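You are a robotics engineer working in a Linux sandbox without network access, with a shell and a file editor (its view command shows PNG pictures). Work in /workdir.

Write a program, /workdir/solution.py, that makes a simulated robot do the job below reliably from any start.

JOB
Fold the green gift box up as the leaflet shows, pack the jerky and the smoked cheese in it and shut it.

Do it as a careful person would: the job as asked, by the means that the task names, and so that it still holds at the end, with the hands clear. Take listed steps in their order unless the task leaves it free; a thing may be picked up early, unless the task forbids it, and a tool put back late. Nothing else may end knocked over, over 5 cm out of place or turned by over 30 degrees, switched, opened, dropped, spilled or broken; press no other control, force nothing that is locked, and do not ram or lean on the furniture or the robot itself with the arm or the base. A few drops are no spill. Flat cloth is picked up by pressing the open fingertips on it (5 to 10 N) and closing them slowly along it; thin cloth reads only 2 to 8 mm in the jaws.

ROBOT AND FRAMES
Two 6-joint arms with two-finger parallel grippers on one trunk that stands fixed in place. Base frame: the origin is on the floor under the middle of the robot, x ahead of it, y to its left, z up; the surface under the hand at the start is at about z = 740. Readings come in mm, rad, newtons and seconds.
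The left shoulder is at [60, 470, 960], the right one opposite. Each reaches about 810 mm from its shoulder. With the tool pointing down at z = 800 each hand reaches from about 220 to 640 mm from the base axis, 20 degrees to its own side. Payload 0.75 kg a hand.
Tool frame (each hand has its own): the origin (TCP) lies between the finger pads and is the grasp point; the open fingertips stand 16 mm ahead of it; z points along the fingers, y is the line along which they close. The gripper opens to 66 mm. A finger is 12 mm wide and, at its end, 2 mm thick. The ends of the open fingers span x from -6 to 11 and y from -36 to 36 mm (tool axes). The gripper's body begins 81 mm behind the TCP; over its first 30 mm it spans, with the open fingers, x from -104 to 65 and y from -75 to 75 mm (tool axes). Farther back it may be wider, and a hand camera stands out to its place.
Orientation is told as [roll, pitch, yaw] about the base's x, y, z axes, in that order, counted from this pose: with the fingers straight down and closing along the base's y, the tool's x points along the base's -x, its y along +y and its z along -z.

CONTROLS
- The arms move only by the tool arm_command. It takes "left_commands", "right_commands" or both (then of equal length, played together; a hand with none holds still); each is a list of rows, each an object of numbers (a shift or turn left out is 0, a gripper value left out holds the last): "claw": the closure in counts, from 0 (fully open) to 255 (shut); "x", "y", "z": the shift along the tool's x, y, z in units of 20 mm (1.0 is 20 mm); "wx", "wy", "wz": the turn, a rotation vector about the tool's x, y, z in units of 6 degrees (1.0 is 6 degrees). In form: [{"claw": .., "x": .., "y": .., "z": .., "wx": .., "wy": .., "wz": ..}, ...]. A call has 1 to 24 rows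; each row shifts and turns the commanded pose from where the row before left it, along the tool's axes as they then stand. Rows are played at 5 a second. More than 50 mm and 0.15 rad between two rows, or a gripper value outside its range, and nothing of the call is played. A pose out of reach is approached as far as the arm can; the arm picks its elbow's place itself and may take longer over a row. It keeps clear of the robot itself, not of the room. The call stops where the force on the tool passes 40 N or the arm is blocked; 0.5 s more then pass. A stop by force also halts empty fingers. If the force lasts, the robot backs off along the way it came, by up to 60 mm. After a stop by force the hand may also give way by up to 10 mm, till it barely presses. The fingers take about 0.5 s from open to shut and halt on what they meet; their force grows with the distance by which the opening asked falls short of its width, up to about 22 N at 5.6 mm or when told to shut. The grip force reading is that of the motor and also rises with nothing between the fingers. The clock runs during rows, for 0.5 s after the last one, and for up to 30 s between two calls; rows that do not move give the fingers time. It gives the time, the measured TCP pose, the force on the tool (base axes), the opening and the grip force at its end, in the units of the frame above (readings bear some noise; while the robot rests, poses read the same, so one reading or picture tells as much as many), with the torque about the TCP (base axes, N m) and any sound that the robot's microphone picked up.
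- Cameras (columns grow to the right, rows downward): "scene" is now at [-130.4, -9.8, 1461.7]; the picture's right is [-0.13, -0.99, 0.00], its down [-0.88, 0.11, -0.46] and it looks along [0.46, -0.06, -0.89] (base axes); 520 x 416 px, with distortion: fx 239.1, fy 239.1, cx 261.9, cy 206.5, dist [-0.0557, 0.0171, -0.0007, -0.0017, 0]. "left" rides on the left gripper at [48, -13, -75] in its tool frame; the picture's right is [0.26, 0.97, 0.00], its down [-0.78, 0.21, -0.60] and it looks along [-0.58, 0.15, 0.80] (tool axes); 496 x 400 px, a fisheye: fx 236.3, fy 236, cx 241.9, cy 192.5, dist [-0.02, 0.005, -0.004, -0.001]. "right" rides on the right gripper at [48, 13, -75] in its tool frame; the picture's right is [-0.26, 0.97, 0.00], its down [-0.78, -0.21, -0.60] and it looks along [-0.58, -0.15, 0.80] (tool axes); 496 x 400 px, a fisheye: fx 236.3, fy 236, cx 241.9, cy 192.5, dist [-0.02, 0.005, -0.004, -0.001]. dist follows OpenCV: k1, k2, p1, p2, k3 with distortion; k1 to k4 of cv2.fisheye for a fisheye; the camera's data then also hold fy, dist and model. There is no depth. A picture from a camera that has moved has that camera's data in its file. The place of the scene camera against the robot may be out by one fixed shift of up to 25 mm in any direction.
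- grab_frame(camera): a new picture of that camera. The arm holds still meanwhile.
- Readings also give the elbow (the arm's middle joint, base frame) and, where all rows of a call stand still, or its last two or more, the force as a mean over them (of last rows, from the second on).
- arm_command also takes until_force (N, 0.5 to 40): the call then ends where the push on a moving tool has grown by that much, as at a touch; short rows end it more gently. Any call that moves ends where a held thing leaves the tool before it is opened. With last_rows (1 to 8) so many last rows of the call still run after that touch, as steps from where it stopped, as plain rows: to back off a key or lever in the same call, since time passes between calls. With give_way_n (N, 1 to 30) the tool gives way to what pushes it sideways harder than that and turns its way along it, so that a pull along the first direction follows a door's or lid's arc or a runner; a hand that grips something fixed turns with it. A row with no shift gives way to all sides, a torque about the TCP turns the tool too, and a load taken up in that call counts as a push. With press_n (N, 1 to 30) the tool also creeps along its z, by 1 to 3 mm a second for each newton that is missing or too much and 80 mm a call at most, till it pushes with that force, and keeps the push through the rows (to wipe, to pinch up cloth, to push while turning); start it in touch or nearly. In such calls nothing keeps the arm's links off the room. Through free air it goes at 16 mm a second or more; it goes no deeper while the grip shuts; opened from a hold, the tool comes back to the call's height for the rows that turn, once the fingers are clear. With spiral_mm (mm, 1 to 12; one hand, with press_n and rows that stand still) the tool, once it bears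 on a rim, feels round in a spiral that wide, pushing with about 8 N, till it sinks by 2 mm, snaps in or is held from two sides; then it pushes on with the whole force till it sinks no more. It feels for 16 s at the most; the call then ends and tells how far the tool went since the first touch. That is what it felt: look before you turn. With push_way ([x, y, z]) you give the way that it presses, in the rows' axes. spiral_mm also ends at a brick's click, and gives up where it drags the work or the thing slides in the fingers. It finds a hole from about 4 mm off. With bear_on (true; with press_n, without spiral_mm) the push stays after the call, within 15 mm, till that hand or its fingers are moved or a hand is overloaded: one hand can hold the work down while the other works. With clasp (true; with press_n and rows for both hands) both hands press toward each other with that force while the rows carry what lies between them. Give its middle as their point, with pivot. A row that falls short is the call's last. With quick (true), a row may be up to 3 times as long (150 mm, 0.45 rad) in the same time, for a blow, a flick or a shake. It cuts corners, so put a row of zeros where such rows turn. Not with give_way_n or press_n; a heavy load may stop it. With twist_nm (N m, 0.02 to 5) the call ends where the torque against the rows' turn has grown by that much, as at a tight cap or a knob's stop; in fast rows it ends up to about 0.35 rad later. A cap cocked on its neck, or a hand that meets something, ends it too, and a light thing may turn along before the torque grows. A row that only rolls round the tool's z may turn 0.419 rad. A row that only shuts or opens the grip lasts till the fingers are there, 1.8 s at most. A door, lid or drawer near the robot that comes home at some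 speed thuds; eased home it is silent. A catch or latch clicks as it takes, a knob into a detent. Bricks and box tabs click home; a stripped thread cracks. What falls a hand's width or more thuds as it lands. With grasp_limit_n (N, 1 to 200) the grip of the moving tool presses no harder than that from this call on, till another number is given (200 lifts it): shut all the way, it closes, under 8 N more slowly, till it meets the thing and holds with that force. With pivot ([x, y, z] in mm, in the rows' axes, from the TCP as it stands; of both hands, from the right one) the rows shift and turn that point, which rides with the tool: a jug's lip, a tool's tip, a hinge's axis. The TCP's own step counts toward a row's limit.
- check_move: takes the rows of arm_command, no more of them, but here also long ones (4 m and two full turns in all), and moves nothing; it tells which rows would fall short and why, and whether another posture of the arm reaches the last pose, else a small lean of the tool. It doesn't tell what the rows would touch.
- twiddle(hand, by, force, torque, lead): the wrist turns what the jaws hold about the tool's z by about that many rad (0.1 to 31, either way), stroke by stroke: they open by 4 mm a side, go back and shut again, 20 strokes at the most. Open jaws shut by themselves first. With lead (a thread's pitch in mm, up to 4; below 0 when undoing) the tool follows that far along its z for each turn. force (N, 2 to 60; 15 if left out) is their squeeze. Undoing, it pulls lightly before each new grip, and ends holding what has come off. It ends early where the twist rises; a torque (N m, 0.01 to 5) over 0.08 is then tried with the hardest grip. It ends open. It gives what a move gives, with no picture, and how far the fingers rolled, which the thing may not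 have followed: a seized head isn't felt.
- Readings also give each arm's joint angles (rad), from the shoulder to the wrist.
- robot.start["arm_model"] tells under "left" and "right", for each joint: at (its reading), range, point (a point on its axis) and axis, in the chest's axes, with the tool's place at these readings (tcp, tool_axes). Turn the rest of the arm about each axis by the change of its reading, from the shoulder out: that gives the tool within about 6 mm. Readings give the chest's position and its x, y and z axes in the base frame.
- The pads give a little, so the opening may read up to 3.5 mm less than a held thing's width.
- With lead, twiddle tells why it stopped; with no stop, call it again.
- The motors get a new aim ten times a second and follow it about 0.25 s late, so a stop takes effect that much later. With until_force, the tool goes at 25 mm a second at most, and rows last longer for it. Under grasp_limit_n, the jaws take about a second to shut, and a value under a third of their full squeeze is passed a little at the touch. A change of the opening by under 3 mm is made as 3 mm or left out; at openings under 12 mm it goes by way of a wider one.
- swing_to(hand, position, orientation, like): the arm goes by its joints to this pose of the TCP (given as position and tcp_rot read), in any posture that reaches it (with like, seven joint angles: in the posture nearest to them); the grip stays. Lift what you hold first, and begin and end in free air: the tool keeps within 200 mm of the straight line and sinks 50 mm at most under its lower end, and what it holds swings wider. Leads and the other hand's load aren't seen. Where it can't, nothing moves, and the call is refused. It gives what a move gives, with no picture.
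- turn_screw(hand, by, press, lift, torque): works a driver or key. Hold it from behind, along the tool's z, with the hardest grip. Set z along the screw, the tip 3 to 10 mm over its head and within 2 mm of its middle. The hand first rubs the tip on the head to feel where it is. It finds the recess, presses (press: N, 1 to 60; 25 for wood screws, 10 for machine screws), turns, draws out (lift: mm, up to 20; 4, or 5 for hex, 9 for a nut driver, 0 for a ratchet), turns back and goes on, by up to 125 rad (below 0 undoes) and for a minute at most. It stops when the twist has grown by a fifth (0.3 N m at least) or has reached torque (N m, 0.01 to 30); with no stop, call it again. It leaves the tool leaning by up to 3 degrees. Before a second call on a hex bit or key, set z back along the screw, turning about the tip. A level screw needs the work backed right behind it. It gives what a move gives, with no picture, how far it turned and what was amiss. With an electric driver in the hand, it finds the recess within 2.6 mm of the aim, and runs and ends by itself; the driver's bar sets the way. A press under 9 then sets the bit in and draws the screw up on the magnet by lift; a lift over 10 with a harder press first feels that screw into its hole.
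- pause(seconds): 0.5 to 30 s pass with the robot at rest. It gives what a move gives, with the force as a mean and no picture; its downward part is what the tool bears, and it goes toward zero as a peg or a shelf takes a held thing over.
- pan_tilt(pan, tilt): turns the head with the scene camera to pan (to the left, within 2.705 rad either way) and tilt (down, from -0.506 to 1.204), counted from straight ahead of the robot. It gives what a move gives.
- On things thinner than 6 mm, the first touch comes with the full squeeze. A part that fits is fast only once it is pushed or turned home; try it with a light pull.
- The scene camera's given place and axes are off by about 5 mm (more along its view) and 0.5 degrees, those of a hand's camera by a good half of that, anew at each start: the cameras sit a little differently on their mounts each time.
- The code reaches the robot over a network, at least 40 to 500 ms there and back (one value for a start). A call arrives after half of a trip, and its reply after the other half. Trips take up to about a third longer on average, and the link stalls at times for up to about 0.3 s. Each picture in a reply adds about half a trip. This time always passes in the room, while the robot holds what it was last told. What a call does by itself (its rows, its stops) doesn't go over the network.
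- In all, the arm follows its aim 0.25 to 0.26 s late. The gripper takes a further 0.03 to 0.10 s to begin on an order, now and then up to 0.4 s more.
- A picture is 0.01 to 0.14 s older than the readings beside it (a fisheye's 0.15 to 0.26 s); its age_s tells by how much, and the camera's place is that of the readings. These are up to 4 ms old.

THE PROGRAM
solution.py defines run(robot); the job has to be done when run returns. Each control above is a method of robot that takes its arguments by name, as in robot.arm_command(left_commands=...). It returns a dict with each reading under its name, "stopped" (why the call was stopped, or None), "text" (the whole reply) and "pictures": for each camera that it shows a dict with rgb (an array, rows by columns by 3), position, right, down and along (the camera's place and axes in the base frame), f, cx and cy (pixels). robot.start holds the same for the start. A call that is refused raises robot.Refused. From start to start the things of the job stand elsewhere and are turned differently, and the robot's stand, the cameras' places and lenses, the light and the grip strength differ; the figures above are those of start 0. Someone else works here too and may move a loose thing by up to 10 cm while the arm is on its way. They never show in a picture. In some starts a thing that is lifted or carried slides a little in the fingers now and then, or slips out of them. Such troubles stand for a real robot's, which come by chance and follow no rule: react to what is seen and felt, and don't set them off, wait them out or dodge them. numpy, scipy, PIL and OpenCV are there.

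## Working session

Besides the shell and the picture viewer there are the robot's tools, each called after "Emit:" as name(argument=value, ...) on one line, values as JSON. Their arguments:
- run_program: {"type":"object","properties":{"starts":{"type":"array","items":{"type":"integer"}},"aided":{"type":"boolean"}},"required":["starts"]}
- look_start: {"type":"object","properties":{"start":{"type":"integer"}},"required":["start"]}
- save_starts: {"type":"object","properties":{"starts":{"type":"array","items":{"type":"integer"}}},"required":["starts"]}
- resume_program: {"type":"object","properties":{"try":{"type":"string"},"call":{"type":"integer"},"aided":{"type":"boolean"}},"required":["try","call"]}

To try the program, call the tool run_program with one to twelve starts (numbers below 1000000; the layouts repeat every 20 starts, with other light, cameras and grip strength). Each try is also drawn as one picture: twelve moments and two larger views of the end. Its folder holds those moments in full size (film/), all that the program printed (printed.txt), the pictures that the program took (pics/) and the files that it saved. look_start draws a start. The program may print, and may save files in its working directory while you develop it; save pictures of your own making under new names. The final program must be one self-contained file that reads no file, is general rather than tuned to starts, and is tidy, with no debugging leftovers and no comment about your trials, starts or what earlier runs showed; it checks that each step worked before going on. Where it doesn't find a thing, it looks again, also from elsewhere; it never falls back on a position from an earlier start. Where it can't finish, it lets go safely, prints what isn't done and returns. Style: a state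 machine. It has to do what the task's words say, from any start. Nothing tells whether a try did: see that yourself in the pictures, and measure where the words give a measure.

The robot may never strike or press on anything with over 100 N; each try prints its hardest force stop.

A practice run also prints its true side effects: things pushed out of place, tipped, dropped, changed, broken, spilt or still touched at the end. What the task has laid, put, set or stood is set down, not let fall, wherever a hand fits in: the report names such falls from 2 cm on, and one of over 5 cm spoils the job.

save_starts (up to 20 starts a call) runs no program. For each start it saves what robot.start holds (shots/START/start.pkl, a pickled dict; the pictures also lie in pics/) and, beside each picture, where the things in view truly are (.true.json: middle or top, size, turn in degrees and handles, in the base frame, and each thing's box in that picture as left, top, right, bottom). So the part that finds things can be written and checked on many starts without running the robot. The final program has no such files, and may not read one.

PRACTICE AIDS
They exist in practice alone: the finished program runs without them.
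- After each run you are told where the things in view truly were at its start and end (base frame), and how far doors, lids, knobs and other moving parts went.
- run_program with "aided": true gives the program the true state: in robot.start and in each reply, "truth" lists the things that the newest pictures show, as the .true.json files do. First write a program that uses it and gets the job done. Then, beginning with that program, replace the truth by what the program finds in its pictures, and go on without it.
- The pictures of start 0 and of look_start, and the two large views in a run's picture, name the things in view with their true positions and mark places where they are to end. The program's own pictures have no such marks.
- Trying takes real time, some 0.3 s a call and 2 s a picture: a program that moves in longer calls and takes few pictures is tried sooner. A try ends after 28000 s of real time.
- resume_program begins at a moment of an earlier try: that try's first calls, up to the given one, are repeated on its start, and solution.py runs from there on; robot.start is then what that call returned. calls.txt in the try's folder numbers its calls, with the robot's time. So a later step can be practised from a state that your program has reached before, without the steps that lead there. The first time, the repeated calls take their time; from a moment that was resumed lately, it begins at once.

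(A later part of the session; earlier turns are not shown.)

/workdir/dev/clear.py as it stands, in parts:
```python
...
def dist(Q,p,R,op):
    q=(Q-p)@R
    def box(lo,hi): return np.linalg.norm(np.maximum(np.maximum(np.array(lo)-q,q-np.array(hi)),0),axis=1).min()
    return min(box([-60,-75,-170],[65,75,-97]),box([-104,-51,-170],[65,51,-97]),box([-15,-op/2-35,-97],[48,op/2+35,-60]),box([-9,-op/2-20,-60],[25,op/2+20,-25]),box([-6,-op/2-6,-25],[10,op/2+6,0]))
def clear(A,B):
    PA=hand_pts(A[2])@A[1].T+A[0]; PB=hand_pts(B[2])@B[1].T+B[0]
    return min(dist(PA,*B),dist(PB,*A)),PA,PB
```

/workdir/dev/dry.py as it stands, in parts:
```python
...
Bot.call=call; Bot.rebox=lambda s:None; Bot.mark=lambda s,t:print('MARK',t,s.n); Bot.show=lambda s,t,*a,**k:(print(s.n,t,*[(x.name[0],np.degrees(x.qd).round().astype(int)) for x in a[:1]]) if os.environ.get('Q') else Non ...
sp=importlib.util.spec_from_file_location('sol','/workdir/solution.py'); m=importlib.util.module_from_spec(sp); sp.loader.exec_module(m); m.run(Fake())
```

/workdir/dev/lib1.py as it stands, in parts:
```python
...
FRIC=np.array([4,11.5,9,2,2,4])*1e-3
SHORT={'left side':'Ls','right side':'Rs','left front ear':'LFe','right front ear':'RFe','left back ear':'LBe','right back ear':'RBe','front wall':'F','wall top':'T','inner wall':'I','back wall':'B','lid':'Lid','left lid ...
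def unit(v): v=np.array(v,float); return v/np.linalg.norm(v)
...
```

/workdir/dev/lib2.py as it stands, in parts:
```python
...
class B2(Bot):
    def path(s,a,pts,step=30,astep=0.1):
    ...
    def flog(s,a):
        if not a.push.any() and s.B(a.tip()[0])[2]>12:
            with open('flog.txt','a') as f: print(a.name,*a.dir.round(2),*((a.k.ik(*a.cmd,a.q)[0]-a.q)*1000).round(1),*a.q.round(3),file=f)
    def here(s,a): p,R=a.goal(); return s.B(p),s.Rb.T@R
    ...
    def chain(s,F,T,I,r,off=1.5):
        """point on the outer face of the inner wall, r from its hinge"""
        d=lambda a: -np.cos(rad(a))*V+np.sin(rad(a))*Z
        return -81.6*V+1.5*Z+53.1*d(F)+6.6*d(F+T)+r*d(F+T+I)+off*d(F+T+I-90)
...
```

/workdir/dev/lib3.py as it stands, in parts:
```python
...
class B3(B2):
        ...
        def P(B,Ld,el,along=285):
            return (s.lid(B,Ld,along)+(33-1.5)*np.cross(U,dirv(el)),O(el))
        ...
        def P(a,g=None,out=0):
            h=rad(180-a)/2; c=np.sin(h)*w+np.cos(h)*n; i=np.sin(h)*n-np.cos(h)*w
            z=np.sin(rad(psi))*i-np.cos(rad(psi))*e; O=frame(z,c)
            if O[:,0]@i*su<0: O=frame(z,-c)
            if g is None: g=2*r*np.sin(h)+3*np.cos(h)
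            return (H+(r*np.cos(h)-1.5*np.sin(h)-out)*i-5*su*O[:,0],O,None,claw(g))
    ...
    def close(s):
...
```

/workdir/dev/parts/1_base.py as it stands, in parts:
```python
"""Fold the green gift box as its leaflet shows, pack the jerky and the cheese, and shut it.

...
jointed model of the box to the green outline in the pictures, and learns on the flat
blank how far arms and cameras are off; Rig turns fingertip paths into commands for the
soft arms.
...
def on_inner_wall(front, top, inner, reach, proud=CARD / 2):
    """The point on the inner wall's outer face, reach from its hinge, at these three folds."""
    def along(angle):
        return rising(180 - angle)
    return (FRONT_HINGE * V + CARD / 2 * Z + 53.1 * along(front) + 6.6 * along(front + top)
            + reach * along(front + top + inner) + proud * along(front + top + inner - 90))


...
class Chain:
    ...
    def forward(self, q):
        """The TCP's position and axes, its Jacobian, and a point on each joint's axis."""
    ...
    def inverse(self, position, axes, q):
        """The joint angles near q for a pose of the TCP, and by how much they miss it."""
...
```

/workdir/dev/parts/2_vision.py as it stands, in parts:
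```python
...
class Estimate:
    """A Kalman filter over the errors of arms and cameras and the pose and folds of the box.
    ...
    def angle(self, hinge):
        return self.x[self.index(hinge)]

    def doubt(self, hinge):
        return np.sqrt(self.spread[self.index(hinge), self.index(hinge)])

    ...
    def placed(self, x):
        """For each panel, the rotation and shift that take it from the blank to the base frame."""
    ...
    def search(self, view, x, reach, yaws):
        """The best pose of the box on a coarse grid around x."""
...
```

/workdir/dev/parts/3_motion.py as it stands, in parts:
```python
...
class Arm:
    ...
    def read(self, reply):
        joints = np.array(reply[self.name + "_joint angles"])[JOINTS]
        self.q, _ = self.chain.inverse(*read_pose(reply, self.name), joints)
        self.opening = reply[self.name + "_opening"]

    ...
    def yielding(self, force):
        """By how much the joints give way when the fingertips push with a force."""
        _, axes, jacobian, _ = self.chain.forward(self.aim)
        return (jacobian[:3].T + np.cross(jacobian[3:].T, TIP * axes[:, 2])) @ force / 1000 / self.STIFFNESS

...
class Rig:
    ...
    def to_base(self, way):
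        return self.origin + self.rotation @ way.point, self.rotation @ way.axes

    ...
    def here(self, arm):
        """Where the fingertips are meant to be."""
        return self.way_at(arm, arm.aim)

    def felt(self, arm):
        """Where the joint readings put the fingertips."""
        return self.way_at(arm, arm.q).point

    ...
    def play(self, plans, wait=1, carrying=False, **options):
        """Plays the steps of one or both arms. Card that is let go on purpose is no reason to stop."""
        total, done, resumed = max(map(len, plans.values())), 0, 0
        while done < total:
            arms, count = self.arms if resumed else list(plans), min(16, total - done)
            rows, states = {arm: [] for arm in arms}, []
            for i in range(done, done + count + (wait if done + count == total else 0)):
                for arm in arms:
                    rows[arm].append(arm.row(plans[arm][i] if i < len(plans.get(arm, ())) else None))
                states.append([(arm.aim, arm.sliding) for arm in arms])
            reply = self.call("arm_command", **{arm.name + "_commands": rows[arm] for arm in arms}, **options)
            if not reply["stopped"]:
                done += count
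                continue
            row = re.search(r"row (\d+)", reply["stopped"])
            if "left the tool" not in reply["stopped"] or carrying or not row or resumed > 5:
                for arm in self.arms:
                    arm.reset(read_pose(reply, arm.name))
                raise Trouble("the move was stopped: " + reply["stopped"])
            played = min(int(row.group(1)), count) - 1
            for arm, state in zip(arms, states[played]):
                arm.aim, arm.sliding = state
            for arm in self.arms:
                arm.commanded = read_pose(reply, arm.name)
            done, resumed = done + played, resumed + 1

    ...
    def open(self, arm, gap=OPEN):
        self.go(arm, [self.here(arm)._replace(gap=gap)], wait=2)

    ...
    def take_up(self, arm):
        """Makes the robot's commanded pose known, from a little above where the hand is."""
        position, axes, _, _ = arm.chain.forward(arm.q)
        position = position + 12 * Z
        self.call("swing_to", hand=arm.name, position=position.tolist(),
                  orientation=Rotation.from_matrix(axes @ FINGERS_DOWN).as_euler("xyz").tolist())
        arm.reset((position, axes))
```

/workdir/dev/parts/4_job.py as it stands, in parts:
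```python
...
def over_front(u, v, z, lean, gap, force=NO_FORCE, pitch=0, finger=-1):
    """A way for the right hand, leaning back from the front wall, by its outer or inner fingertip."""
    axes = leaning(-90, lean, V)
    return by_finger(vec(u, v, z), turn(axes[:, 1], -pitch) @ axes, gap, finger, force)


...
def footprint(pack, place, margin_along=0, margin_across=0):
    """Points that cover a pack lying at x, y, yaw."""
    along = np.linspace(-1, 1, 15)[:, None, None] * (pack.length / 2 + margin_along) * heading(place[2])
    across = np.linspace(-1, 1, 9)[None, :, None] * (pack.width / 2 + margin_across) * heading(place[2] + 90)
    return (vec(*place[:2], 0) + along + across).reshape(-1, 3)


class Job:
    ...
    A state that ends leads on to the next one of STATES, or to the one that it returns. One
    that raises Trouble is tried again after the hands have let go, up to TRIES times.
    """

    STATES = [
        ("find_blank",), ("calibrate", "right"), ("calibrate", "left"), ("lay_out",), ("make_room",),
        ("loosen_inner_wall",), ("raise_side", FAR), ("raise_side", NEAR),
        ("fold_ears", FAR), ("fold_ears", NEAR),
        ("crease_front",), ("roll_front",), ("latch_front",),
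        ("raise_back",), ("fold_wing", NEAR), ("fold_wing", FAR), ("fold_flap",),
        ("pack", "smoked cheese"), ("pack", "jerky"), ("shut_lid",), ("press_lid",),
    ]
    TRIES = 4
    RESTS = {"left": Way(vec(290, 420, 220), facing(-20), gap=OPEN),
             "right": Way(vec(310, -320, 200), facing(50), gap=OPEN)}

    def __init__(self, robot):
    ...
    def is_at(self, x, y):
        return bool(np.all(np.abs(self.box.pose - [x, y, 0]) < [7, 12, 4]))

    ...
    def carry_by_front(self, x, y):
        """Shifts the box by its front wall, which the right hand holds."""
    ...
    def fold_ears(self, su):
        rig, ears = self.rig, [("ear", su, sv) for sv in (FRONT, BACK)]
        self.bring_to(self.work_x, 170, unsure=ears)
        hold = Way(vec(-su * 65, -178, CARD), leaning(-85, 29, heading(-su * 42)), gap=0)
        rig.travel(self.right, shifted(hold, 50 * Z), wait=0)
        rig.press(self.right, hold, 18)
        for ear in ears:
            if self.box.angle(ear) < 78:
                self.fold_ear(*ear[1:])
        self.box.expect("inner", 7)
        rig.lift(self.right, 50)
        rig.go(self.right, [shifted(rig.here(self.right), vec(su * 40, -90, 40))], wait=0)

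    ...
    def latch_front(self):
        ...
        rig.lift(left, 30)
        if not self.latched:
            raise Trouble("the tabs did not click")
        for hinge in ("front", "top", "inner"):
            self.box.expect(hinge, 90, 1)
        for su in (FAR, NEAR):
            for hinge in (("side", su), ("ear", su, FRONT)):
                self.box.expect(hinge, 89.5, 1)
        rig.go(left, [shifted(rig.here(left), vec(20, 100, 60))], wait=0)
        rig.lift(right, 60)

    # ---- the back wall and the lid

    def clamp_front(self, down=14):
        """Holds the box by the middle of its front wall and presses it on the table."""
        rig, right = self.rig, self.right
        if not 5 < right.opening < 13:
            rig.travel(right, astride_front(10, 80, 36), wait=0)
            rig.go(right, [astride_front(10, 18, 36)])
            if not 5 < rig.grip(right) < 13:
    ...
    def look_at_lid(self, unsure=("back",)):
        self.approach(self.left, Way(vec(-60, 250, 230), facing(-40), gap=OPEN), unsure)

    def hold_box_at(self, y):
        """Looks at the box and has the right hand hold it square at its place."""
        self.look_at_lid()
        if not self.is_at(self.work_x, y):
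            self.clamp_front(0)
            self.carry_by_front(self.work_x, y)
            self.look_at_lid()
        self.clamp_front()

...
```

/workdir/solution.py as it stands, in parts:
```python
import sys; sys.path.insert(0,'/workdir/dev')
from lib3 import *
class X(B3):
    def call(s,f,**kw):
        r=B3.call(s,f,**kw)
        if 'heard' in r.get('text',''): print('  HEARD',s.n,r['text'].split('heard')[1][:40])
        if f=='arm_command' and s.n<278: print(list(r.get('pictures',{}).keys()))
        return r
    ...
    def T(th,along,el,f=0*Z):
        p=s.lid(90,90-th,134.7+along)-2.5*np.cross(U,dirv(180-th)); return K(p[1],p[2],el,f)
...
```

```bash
                    and self.can_hold(vec(*spot[:2], TABLE + 7), turned)
                    and self.grasp_axes(spot, [(0, 0)]) is not None):
                way = Way(vec(*spot[:2], self.pick(name, place, axes) + 0.5), turned)
                rig.travel(self.right, shifted(way, 32 * Z), wait=0, carrying=True)
                self.put(name, way)
                return spot
        raise Trouble(f"there is no bare spot for the {name}")

    def make_room(self):
        for name in PACKS:
            place = self.search_table(name)
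            if self.in_the_way(name, place):
                self.set_aside(name, place)
        self.rest(self.right)

    def look_inside(self):
        """Looks into the open box with the right hand and tells where each pack lies in it."""
        rig = self.rig
        rig.use(self.box.pose)
        self.approach(self.right, Way(vec(0, -115, 130), facing(90, -90, -5), gap=OPEN), ["back"])
        view, middle, inside = self.rig.last_view, self.box.pose[:2], {}
        for name in PACKS:
            score, place = self.box.find_pack(view, name, middle - 70, middle + 70)
            if score > 0.2:
                inside[name] = place
        return inside

    def lies_well(self, name, place):
        """Whether a pack in the box leaves room for the wings and the flap."""
        u, v, _ = ((footprint(PACKS[name], place) - vec(*self.box.pose[:2], 0)) @ turn(Z, self.box.pose[2])).T
        return np.abs(u).max() < 75 and -64 < v.min() and v.max() < 80

    def pack(self, name):
        rig, right = self.rig, self.right
        place = self.look_inside().get(name)
        if place is None:
            place = self.search_table(name)
            if self.grasp_axes(place, [(0, 0)]) is None:
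                place = self.set_aside(name, place)
            place = self.close_look(name, place)
        elif self.lies_well(name, place):
            return
        axes = self.grasp_axes(place, [(0, 0)])
        if axes is None:
            raise Trouble(f"the {name} is out of reach")
        height = self.pick(name, place, axes)
        rig.use(self.box.pose)
        way, here = Way(vec(PACKS[name].slot, 6, height + CARD + 0.5), tool(-Z, -U)), rig.here(right)
        if here.point[1] < -175:
            rig.travel(right, Way(vec(here.point[0], -175, here.point[2]), here.axes), wait=0, carrying=True)
        rig.go(right, [shifted(rig.here(right), 40 * Z)], wait=0, carrying=True)
        rig.travel(right, shifted(way, 68 * Z), carrying=True)
        self.put(name, way)
        place = self.look_inside().get(name)
        if place is None or not self.lies_well(name, place):
            raise Trouble(f"the {name} does not lie as it should in the box")

    # ---- shutting the box

    def shut_lid(self):
        """The left hand brings the lid over, the right one backs the box and then tucks the flap in."""
        rig, left, right = self.rig, self.left, self.right
        self.hold_box_at(-5)

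        def bearing(ajar, reach, elevation):
            return against_lid(ajar, reach, elevation, 3 * rising(270 - ajar))

        def tucking(ajar, flap, off=0, force=0):
            slope = 180 - ajar + flap
            point = on_lid(90, 90 - ajar, FLAP_HINGE) + 25 * rising(slope) - (2.5 + off) * rising(slope + 90)
            return over_front(*point, 58, 0, force * rising(slope + 90), 4)

        def backing(z, lean, gap, force=0):
            return over_front(10, -83.5, z, lean, gap, force * V, 4)

        rig.travel(left, behind_lid(320, 150, 30), wait=0)
        rig.go(left, [behind_lid(280, 88, 25), behind_lid(215, 82, 25)])
        rig.go(left, [behind_lid(165, 100, 30), behind_lid(125, 118, 38),
                      against_lid(90, 68, 45), against_lid(84, 65, 46, -V)], 15)
        rig.go(right, [astride_front(10, 18, 0), backing(22, 0, 18), backing(38, 0, 18, 2), backing(39, 15, 20, 2),
                       backing(40, 32, 24, 3), backing(42, 48, 26, 3)], wait=0)
        rig.go(left, [bearing(74, 62, 48), bearing(64, 59, 50), bearing(56, 57, 52)], 8)
        rig.go(left, [bearing(48, 55, 54), bearing(44, 54, 55)], 5)
        rig.go(right, [over_front(10, -92, 52, 50, 26, pitch=4), over_front(0, -125, 75, 58, 0, pitch=4)], wait=0)
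        rig.go(left, [bearing(36, 53, 55), bearing(28, 52, 55), bearing(22, 52, 55)], 5)
        rig.go(right, [tucking(22, 60, 22), tucking(22, 66)], 10)
        rig.go_both([against_lid(22, 52, 55, -3 * Z - push * V) for push in (2, 4)],
                    [tucking(22, 85, 0, 3), tucking(22, 102, 0, 4), tucking(22, 116, 0, 5)], 5, wait=2)
        rig.go_both([against_lid(ajar, 52, 55, -4 * Z - 4 * V) for ajar in (19, 16, 13)],
                    [tucking(ajar, 94 + ajar, 0, 5) for ajar in (19, 16, 13)], 10, wait=2)
        rig.go_both([against_lid(13, 52, 55, -4 * Z)], [tucking(13, 100, 5), tucking(13, 100, 35)], 12)
        rig.go(left, [against_lid(7, 52, 55, -4 * Z)], wait=2)
        self.box.expect("back", 90, 1)
        self.box.expect("lid", 85, 4)
        self.box.expect("flap", 92, 2)
        for su in (FAR, NEAR):
            self.box.expect(("wing", su), 88, 1)
            self.box.expect(("ear", su, BACK), 89.5, 1)

    def press_lid(self):
        """Presses the lid down flush, and sees that it stays so with the hands away."""
        rig, right, axes = self.rig, self.right, leaning(-90, 30, V)
        rig.travel(right, Way(vec(0, -100, 120), axes, gap=0), wait=0)
        rig.go(right, [Way(vec(0, -58, 105), axes), Way(vec(0, -60, 70), axes, -2 * Z)])
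        rig.lift(self.left, 60)
        aim = 63
        for _ in range(5):
            rig.go(right, [Way(vec(0, -60, aim), axes, -4 * Z)], 4, wait=3)
            proud = rig.felt(right)[2] - 55.5
            if proud < 1:
                break
            aim -= min(0.8 * proud + 0.5, 5)
        rig.lift(right, 50)
        self.box.expect("lid", 90, 3)
        self.look(right, Way(vec(0, -200, 130), facing(90, -90, 10), gap=OPEN), ["lid"])
        for arm in rig.arms:
            self.rest(arm)
        if proud > 3 or self.box.angle("lid") < 84:
            raise Trouble("the lid is not down")


def run(robot):
    Job(robot).run()
E
python3 - <<'E'
p='3_motion.py'; s=open(p).read()
s=s.replace('''        return self.estimate.view(camera, picture, arm.q if arm else None)''','''        self.last_view = self.estimate.view(camera, picture, arm.q if arm else None)
        return self.last_view''').replace("        self.clicks = 0\n","        self.clicks, self.last_view = 0, None\n")
open(p,'w').write(s)
E
grep -h -m2 -B1 -A1 heard /workdir/runs/044_start0/*.txt | head; grep -h STOP /workdir/runs/03*/printed.txt /workdir/runs/04*/printed.txt | sort | uniq -c | sort -rn | head -5; python3 -c "
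import pickle
l=pickle.load(open('/workdir/runs/004_start0/log.pkl','rb')); print(l[1][3]['text'][:1500])"
```

```text
176 press    l tip[-71.5 -76.6  59. ] e[ 0.5 -1.1  3. ] F[-2  5 30] o0 r tip[ 63.6 -76.3  19.4] e[ 1.6 -2.  -2.6] F[-10 -11   1] o9 box[1 0 2] y0 t0 Ls=88 Rs=88 LFe=90 RFe=90 F=90 T=70 I=111
177 press    l tip[-71.5 -76.6  57.8] e[ 0.5 -1.1  1.8] F[ 1 -3 37] o0 r tip[ 63.7 -76.6  19.3] e[ 1.7 -2.3 -2.7] F[ -9 -10   1] o9 box[1 0 2] y0 t0 Ls=89 Rs=89 LFe=90 RFe=90 F=90 T=81 I=99 heard: click, click
MARK pressed 177
      2 STOP stopped in row 3 (right hand): the held thing left the tool; the commanded pose is now the measured one
      1 STOP stopped in row 5 (left hand): the held thing left the tool; the commanded pose is now the 
      1 STOP stopped in row 3 (right hand): the held thing left the tool; the commanded pose is now the
      1 STOP stopped in row 3 (right hand): the force on the tool passed its limit at 40 N (the readings are from after the stop); the commanded pose is now the measured one
      1 STOP stopped in row 3 (right hand): the force on the tool passed its limit at 40 N (the reading
clock: 2.0
left_position: [347.3, 115.5, 812.3]
left_tcp_rot: [-0.586, 0.028, -0.51]
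left_ft_force: [2.0, -0.1, 2.3]
left_wrist_torque: [0.04, 0.11, -0.02]
left_opening: 66.0
left_grip_force: 0.1
left_joint angles: [0.646, 0.565, 0.0, 1.745, 0.761, 0.929, -0.356]
left_elbow: [228.9, 343.1, 1181.0]
right_position: [395.2, -353.9, 1051.2]
right_tcp_rot: [-0.005, 0.018, 0.002]
right_ft_force: [-1.4, -0.7, -1.0]
right_wrist_torque: [0.05, -0.06, 0.04]
right_opening: 66.0
right_grip_force: 0.0
right_joint angles: [0.333, -0.003, 0.0, 1.606, 0.0, 1.559, 0.33]
right_elbow: [114.9, -451.1, 1259.9]
left joints allow a turn about the tool's z of: [2.618, -3.316]
chest position: [-0.1, 0.1, 959.9]
chest axes: [[1.0, 0.0, 0.0], [0.0, 1.0, 0.0], [0.0, 0.0, 1.0]]
head pan, tilt: [-0.127, 1.087]
```

```bash
cd /workdir; cat > dev/wrap.py <<'E'


# ======================= development wrapper (not part of the final program)
import pickle, inspect, time, os, traceback
np.set_printoptions(precision=1, suppress=True, linewidth=250)
RESUME, UNTIL = None, None
TN = {'front': 'front wall', 'top': 'wall top', 'inner': 'inner wall', 'back': 'back wall', 'lid': 'lid', 'flap': 'lid flap'}
SN = {'front': 'F', 'top': 'T', 'inner': 'I', 'back': 'B', 'lid': 'Lid', 'flap': 'Fl'}
for _su, _n in ((FAR, 'right'), (NEAR, 'left')):
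    TN['side', _su] = _n + ' side'; TN['wing', _su] = _n + ' lid wing'; SN['side', _su] = _n[0].upper() + 's'; SN['wing', _su] = _n[0].upper() + 'w'
    for _sv, _m in ((FRONT, 'front'), (BACK, 'back')):
        TN['ear', _su, _sv] = f'{_n} {_m} ear'; SN['ear', _su, _sv] = _n[0].upper() + _m[0].upper() + 'e'
D = dict(n=0, T={}, seen=[], clock=0, last={}, rig=None)
def LOG(*a):
    with open('log.txt', 'a') as f: print(*a, file=f)
def where():
    fr = inspect.currentframe(); out = []
    while fr:
        if type(fr.f_locals.get('self')).__name__ == 'Job' and fr.f_code.co_name != 'run': out.append(f'{fr.f_code.co_name}:{fr.f_lineno}')
        fr = fr.f_back
    return out[0] if out else '-'
def tang(h):
    t = D['T'].get('green gift box ' + TN[h]); return t['now'] if t else None
def tbox():
    b = D['T'].get('green gift box'); return vec(*b['centre'][:2], b['yaw']) if b else None
def I(v): return '[' + ' '.join(f'{x:.0f}' for x in v).replace('-0 ', '0 ') + ']'
_call = Rig.call
def call(self, control, **kw):
    r = _call(self, control, **kw); D['n'] += 1; D['clock'] = r.get('clock', D['clock']); D['rig'] = self
    for t in r.get('truth', []): D['T'][t['name']] = t
    if 'truth' in r: D['seen'] = [t['name'] for t in r['truth']]
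    if control in ('arm_command', 'swing_to'):
        t = f"{D['n']:3d} {where()}"
        for a in self.arms:
            if a.name + '_commands' in kw:
                p = self.felt(a); t += f" {a.name[0]}{I(p)} e{I(p - self.here(a).point)} F{I(self.rotation.T @ vec(*r[a.name + '_ft_force']))} o{a.opening:.0f}"
                if not a.push.any() and p[2] > 70 and a.opening > 20:
                    with open('flog.txt', 'a') as f: print(a.name, *a.sliding.round(2), *((a.chain.inverse(*a.commanded, a.q)[0] - a.q) * 1000).round(1), *(a.lag() * 1000).round(1), *a.q.round(3), file=f)
        b = tbox()
        if b is not None:
            tb = D['T']['green gift box']
            t += f" box{I(np.r_[(self.rotation.T @ (vec(*tb['centre']) - self.origin)), b[2] - np.degrees(np.arctan2(self.rotation[1, 0], self.rotation[0, 0])), tb['tilt']])}"
            for h in HINGES:
                v = tang(h)
                if v is not None and abs(v - D['last'].get(h, 0)) > 2.5: t += f' {SN[h]}={v:.0f}'; D['last'][h] = v
        extra = [l for l in r['text'].splitlines() if not re.match(r'(clock|left_|right_|chest|head|left joints|right joints|truth)', l)]
        LOG(t, *[e[:200] for e in extra])
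    return r
Rig.call = call
_picture = Rig.picture
def picture(self, camera):
    got = {}
    v0 = Estimate.view
    def view(s, cam, pic, q=None): got.update(cam=cam, pic=pic, q=q); return v0(s, cam, pic, q)
    Estimate.view = view
    try: v = _picture(self, camera)
    finally: Estimate.view = v0
    v.got = got; dump(v, ()); return v
def dump(v, unsure, x=None, P=None):
    e = D['rig'].estimate
    pickle.dump(dict(v.got, x=e.x.copy(), P=e.spread.copy(), unsure=unsure, T=dict(D['T']), seen=D['seen'], where=where(), chains={h: c.__dict__ for h, c in e.chains.items()}, mounts=e.mounts), open(f"look_{D['n']:03d}.pkl", 'wb'))
Rig.picture = picture
_observe = Estimate.observe
def observe(self, view, unsure=(), anywhere=False):
    dump(view, unsure); t0 = time.process_time(); ok = _observe(self, view, unsure, anywhere); dt = time.process_time() - t0
    f = self.fit(view, self.x, self.spread, self.x, 0.05); b = tbox()
    t = f"{D['n']:3d} LOOK {view.camera} {ok} n{f.matched} s{f.share:.2f} {dt:.1f}s pose{self.pose}" + (f' err{self.pose - b}' if b is not None else '')
    for h in HINGES:
        v = tang(h)
        if h in unsure or (v is not None and abs(v - self.angle(h)) > 3): t += f' {SN[h]}={self.angle(h):.0f}~{self.doubt(h):.0f}' + (f'/{v:.0f}' + ('' if 'green gift box ' + TN[h] in D['seen'] else '?') if v is not None else '')
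    LOG(t); return ok
Estimate.observe = observe
_find = Estimate.find_pack
def find_pack(self, view, name, low, high):
    s, p = _find(self, view, name, low, high); t = D['T'].get(name)
    LOG(f"{D['n']:3d} PACK {view.camera} {name} {s:.2f} {p}", (f"err{p[:2] - t['centre'][:2]} {(p[2] - t['yaw'] + 90) % 180 - 90:.0f}" if t and p is not None else '')); return s, p
Estimate.find_pack = find_pack
def save(job, state):
    e = job.box
    d = dict(state=state, D={k: v for k, v in D.items() if k != 'rig'}, job={k: v for k, v in job.__dict__.items() if k not in ('rig', 'box', 'left', 'right')},
             est={k: v for k, v in e.__dict__.items() if k != 'chains'}, chains={h: c.__dict__ for h, c in e.chains.items()},
             rig={k: v for k, v in job.rig.__dict__.items() if k not in ('robot', 'estimate', 'arms', 'last_view')},
             arms=[{k: v for k, v in a.__dict__.items() if k not in ('estimate', 'chain')} for a in job.rig.arms])
    pickle.dump(d, open(f"state_{D['n']}.pkl", 'wb'))
def load(robot, path):
    d = pickle.load(open(path, 'rb'))
    def make(c, dd, **kw): o = c.__new__(c); o.__dict__.update(dd, **kw); return o
    e = make(Estimate, d['est'], chains={h: make(Chain, c) for h, c in d['chains'].items()})
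    arms = [make(Arm, a, estimate=e, chain=e.chains[a['name']]) for a in d['arms']]
    rig = make(Rig, d['rig'], robot=robot, estimate=e, arms=arms, last_view=None); D.update(d['D'], rig=rig)
    return make(Job, d['job'], rig=rig, box=e, left=arms[0], right=arms[1]), d['state']
class Enough(BaseException): pass
def wrap(name):
    f = getattr(Job, name)
    def g(self, *a):
        if UNTIL == name: raise Enough
        save(self, (name, *a)); LOG(f"=== {name} {a} call {D['n']} t={D['clock']:.0f}")
        try: return f(self, *a)
        except Trouble as t: LOG('!!! TROUBLE', t); print('@', D['n'], end=' '); raise
    setattr(Job, name, g)
for _n in {s[0] for s in Job.STATES}: wrap(_n)
def run(robot):
    try:
        if RESUME: job, state = load(robot, RESUME); job.run(state)
        else: Job(robot).run()
    except Enough: print('enough')
    except Exception: print(traceback.format_exc()[-700:]); LOG(traceback.format_exc())
    LOG('=== END', D['n'], D['clock'], ' '.join(f'{SN[h]}={tang(h):.0f}' for h in HINGES if tang(h) is not None))
E
cat > dev/build.py <<'E'
import sys,glob
src=''.join(open(f).read() for f in sorted(glob.glob('/workdir/dev/parts/*.py')))
open('/workdir/dev/prog.py','w').write(src)
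a=dict(x.split('=') for x in sys.argv[1:] if '=' in x)
if 'final' not in sys.argv:
    r=None
    if 'resume' in a: d,c=a['resume'].split('@'); r=glob.glob(f'/workdir/runs/{d}*')[0]+f'/state_{c}.pkl'; open(r).close(); print(r)
    src+=open('/workdir/dev/wrap.py').read().replace('RESUME, UNTIL = None, None',f"RESUME, UNTIL = {r!r}, {a.get('until')!r}")
open('/workdir/solution.py','w').write(src)
E
cat > dev/dry2.py <<'E'
"""kinematic dry run of dev/prog.py: python3 dev/dry2.py <layout> [leaflet x] ; reports reach and clearances"""
import sys,pickle,json,glob,inspect; sys.path.insert(0,'/workdir/dev')
import prog; from prog import *; from clear import clear
np.set_printoptions(precision=0,suppress=True,linewidth=200)
s=int(sys.argv[1]); st=pickle.load(open(f'/workdir/shots/{s}/start.pkl','rb')); T={}
for f in glob.glob(f'/workdir/shots/{s}/pics/*.true.json'):
    for t in json.load(open(f))['things']: T[t['name']]=vec(*t['centre'][:2],t.get('yaw',0))
def where():
    fr=inspect.currentframe(); out=[]
    while fr:
        if type(fr.f_locals.get('self')).__name__=='Job' and fr.f_code.co_name!='run': out.append(f'{fr.f_code.co_name}:{fr.f_lineno}')
        fr=fr.f_back
    return out
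class R: start=st; Refused=KeyError
job=Job(R); rig=job.rig; S=dict(rows=0,n=0,pics=0,W={},held=None)
_row=Arm.row
def row(a,step=None):
    c=a.commanded[0]; r=_row(a,step); W=S['W']
    def low(k,v): W[k]=min(W.get(k,999),v)
    c,PA,PB=clear(*[(*x.tip(x.aim),x.gap) for x in rig.arms]); P=PA if a is job.left else PB
    low('hands',c); low('table',P[:144,2].min()-740); low('plate',np.hypot(np.maximum(P[:,0]-165,0),np.maximum(P[:,2]-820,0)).min())
    L=job.leaflet or 480; m=(P[:,1]>-100)&(P[:,2]<1010)
    if m.any(): low('leaflet',(L+(P[m,2]-740)*0.3-P[m,0]).min())
    low('limit',np.degrees(np.minimum(a.aim-a.chain.limits[:,0],a.chain.limits[:,1]-a.aim).min()))
    low('lagging',8-np.linalg.norm(a.commanded[0]-a.chain.forward(a.aim+a.lag()+a.yielding(a.push))[0]))
    fr=inspect.currentframe(); names=[]
    while fr: names.append(fr.f_code.co_name); fr=fr.f_back
    if 'travel' in names:
        e=job.box; pts=np.vstack([RIMS[n][0]@r_.T+t for n,(r_,t) in e.placed(e.x).items()])
        from clear import dist; low('box',dist(pts,*a.tip(a.aim),a.gap))
    return r
Arm.row=row
LIM=dict(hands=12,table=10,plate=30,leaflet=5,limit=2,lagging=0,box=8)
def call(self,control,**kw):
    S['n']+=1; w=where(); fn=' '.join(w)
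    if control=='arm_command': S['rows']+=max(len(v) for k,v in kw.items() if k.endswith('commands'))+2.5
    if control=='pause': S['rows']+=5*kw['seconds']
    for a in self.arms:
        a.q=a.aim.copy(); a.opening=a.gap
        if a.gap<1: a.opening=2 if a is job.left or 'crease_front' in fn else PACKS[S['held']].width if ('pack' in fn or 'set_aside' in fn) and S['held'] else 8 if job.box.angle('front')>20 else 0
    if 'latch_front' in fn and job.left.push[2]<-25: self.clicks+=2
    bad={k:round(v) for k,v in S['W'].items() if v<LIM[k]}; S['W']={}
    if bad: print(S['n'],' '.join(w[:3]),bad)
    return dict(stopped=None)
Rig.call=call
class FV: woody=light=yellow=1; light=0; yellow=0; sample=staticmethod(lambda im,p:np.all([np.linalg.norm(p[:,None,:2]-footprint(PACKS[n],T[n])[None,:,:2],axis=2).min(1)>6 for n in PACKS],0)*1.0); project=staticmethod(lambda p,*a:p)
def pic(self,c): S['pics']+=1; self.last_view=FV; return FV
Rig.picture=pic; Estimate.camera=lambda *a:(0,0,0)
def obs(self,v,unsure=(),anywhere=False):
    if anywhere: self.x[self.POSE]=T['green gift box']
    return True
Estimate.observe=obs; Estimate.touched=lambda *a:None
Estimate.find_pack=lambda s_,v,n,lo,hi:(0.8,T[n]) if np.all(T[n][:2]>lo) and np.all(T[n][:2]<hi) else (0,None)
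Job.find_leaflet=lambda s_:float(sys.argv[2]) if len(sys.argv)>2 else 600
_pick,_put=Job.pick,Job.put
def pick(s_,n,*a): S['held']=n; return _pick(s_,n,*a)
def put(s_,n,way):
    _put(s_,n,way); p,ax=rig.to_base(way); old=T[n]; T[n]=vec(*p[:2],np.degrees(np.arctan2(ax[1,1],ax[0,1]))+90); S['held']=None; print('   put',n,old,'->',T[n])
Job.pick,Job.put=pick,put
job.run(); print('calls',S['n'],'seconds',S['rows']/5,'pictures',S['pics'])
E
python3 dev/build.py; time python3 dev/dry2.py 0 515 2>&1 | tail -60
```

```text
Traceback (most recent call last):
  File "/workdir/dev/dry2.py", line 7, in <module>
    for t in json.load(open(f))['things']: T[t['name']]=vec(*t['centre'][:2],t.get('yaw',0))
                                                             ~^^^^^^^^^^
KeyError: 'centre'
real	0m0.877s
user	0m0.823s
sys	0m0.105s
```

```bash
cd /workdir; sed -i "s/T\[t\['name'\]\]=vec(\*t\['centre'\]\[:2\]/T[t['name']]=vec(*t.get('centre',[0,0])[:2]/" dev/dry2.py; time python3 dev/dry2.py 0 515 2>&1 | tail -60
```

```text
   put smoked cheese [ 466. -228.  161.] -> [ 480. -235.  161.]
157 carry_by_side:1031 bring_to:1051 raise_side:1136 {'leaflet': 4}
158 carry_by_side:1032 bring_to:1051 raise_side:1136 {'leaflet': 4}
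209 fold_ears:1188 {'plate': 13}
210 fold_ears:1188 {'plate': 13}
211 fold_ears:1188 {'plate': 13}
231 fold_ears:1193 {'plate': 13}
232 fold_ears:1193 {'plate': 18}
241 fold_ear:1170 fold_ears:1191 {'plate': 29}
250 fold_ear:1170 fold_ears:1191 {'plate': 29}
318 latch_front:1298 {'hands': 3}
319 look:906 approach:919 look_at_lid:1318 {'hands': 9}
340 fold_wing:1371 {'plate': 23}
341 fold_wing:1373 {'plate': 23}
   put smoked cheese [ 480. -235.  161.] -> [374.   1. 270.]
   put jerky [ 381. -315.  174.] -> [313.   1. 270.]
The box is folded, packed and shut.
calls 458 seconds 738.8 pictures 62
real	0m23.705s
user	0m23.515s
sys	0m0.096s
```

```bash
cd /workdir; cat > dev/ed.py <<'E'
import glob
def rep(old,new,n=1):
    hits=[f for f in glob.glob('/workdir/dev/parts/*.py')+['/workdir/dev/wrap.py'] if old in open(f).read()]
    assert len(hits)==1,(hits,old[:70]); s=open(hits[0]).read(); assert n==0 or s.count(old)==n,(s.count(old),old[:70])
    open(hits[0],'w').write(s.replace(old,new))
def method(name,new,file='4_job'):
    """replace a whole def (by name) with new text"""
    import re
    p=f'/workdir/dev/parts/{file}.py'; s=open(p).read(); m=re.search(rf'^( {{0,4}})def {name}\(',s,re.M); ind=len(m.group(1))
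    e=re.compile(rf'\n\n+(?= {{0,{ind}}}\S)').search(s,m.end()); end=e.start() if e else len(s.rstrip())
    open(p,'w').write(s[:m.start()]+new.strip('\n')+s[end:])
E
python3 - <<'E'
import sys; sys.path.insert(0,'dev'); from ed import *
rep('''hold = Way(vec(-su * 65, -178, CARD)''','''hold = Way(vec(max(-su * 65, 290 - self.work_x), -178, CARD)''')
rep('vec(20, 100, 60))','vec(20, 190, 70))')
rep('''    def hold_box_at(self, y):''','''    def hold_box_at(self, y, x=None):''')
rep('''        self.look_at_lid()
        if not self.is_at(self.work_x, y):
            self.clamp_front(0)
            self.carry_by_front(self.work_x, y)''','''        x = x or self.work_x
        self.look_at_lid()
        if not self.is_at(x, y):
            self.clamp_front(0)
            self.carry_by_front(x, y)''')
rep('''("wing", su)
        self.hold_box_at(45)''','''("wing", su)
        self.hold_box_at(45, max(self.work_x, 358) if su == NEAR else self.work_x)''')
E
python3 dev/build.py; (for a in "3 480" "4 600" "13 560" "14 560" "15 560" "19 640"; do echo $a; done) | xargs -P2 -I{} sh -c 'OMP_NUM_THREADS=1 python3 dev/dry2.py {} > "/tmp/dry_{}.txt" 2>&1'; for f in /tmp/dry_*.txt; do echo "== $f"; cut -c1-150 "$f" | awk '{k=$2 $NF} k!=p{print} {p=k}' | head -24; done
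```

```text
== /tmp/dry_13 560.txt
   put jerky [ 266. -216.  -43.] -> [ 300. -280.  -43.]
   put smoked cheese [ 485. -276.   18.] -> [399.   1. 270.]
   put jerky [ 300. -280.  -43.] -> [338.   1. 270.]
The box is folded, packed and shut.
calls 459 seconds 740.1 pictures 62
== /tmp/dry_14 560.txt
   put smoked cheese [ 262. -292.   80.] -> [ 300. -295.  260.]
   put smoked cheese [ 300. -295.  260.] -> [399.   1. 270.]
   put jerky [ 436. -297.  106.] -> [338.   1. 270.]
The box is folded, packed and shut.
calls 457 seconds 734.5 pictures 62
== /tmp/dry_15 560.txt
89 pick:1484 set_aside:1528 make_room:1538 {'leaflet': 1}
90 pick:1485 set_aside:1528 make_room:1538 {'leaflet': -4}
91 pick:1486 set_aside:1528 make_room:1538 {'leaflet': -4}
92 pick:1488 set_aside:1528 make_room:1538 {'leaflet': -1}
   put smoked cheese [520. -81. 135.] -> [ 510. -160.  180.]
   put jerky [321. -73.  23.] -> [ 300. -265.  158.]
   put smoked cheese [ 510. -160.  180.] -> [399.   1. 270.]
   put jerky [ 300. -265.  158.] -> [338.   1. 270.]
The box is folded, packed and shut.
calls 470 seconds 758.4 pictures 64
== /tmp/dry_19 640.txt
   put jerky [ 462. -203.  -70.] -> [ 495. -205.  -70.]
   put smoked cheese [619. -72.   5.] -> [ 510. -325.  185.]
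   put smoked cheese [ 510. -325.  185.] -> [399.   1. 270.]
   put jerky [ 495. -205.  -70.] -> [338.   1. 270.]
The box is folded, packed and shut.
calls 459 seconds 741.7 pictures 63
== /tmp/dry_3 480.txt
   put smoked cheese [ 438. -240.  173.] -> [ 435. -265.  173.]
   put jerky [ 313. -262.  -88.] -> [ 315. -295.  -88.]
170 carry_by_side:1031 bring_to:1051 raise_side:1136 {'leaflet': -31}
171 carry_by_side:1032 bring_to:1051 raise_side:1136 {'leaflet': -31}
172 carry_by_side:1033 bring_to:1051 raise_side:1136 {'leaflet': -23}
215 carry_by_side:1032 bring_to:1051 fold_ears:1185 {'plate': 26}
222 fold_ears:1188 {'plate': 25}
227 fold_ear:1170 fold_ears:1191 {'leaflet': -2}
228 fold_ear:1171 fold_ears:1191 {'leaflet': -2}
229 fold_ear:1173 fold_ears:1191 {'hands': 12}
236 fold_ear:1170 fold_ears:1191 {'leaflet': -2}
237 fold_ear:1171 fold_ears:1191 {'leaflet': -2}
244 fold_ears:1193 {'plate': 25}
245 fold_ears:1193 {'plate': 28}
250 fold_ears:1188 {'leaflet': 0}
251 fold_ears:1188 {'leaflet': -5}
254 fold_ear:1170 fold_ears:1191 {'plate': 18}
271 fold_ears:1193 {'leaflet': -5}
272 fold_ears:1193 {'leaflet': 3}
278 carry_by_side:1025 bring_to:1051 crease_front:1210 {'plate': 26}
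282 carry_by_side:1032 bring_to:1051 crease_front:1210 {'plate': 26}
308 roll_front:1254 {'leaflet': 4}
310 roll_front:1258 {'limit': 1}
314 carry_by_front:1040 roll_front:1265 {'limit': 1}
== /tmp/dry_4 600.txt
make_room: the smoked cheese is out of reach
Not done: make_room, loosen_inner_wall, raise_side 1, raise_side -1, fold_ears 1, fold_ears -1, crease_front, roll_front, latch_front, raise_back, fol
calls 127 seconds 167.7 pictures 35
```

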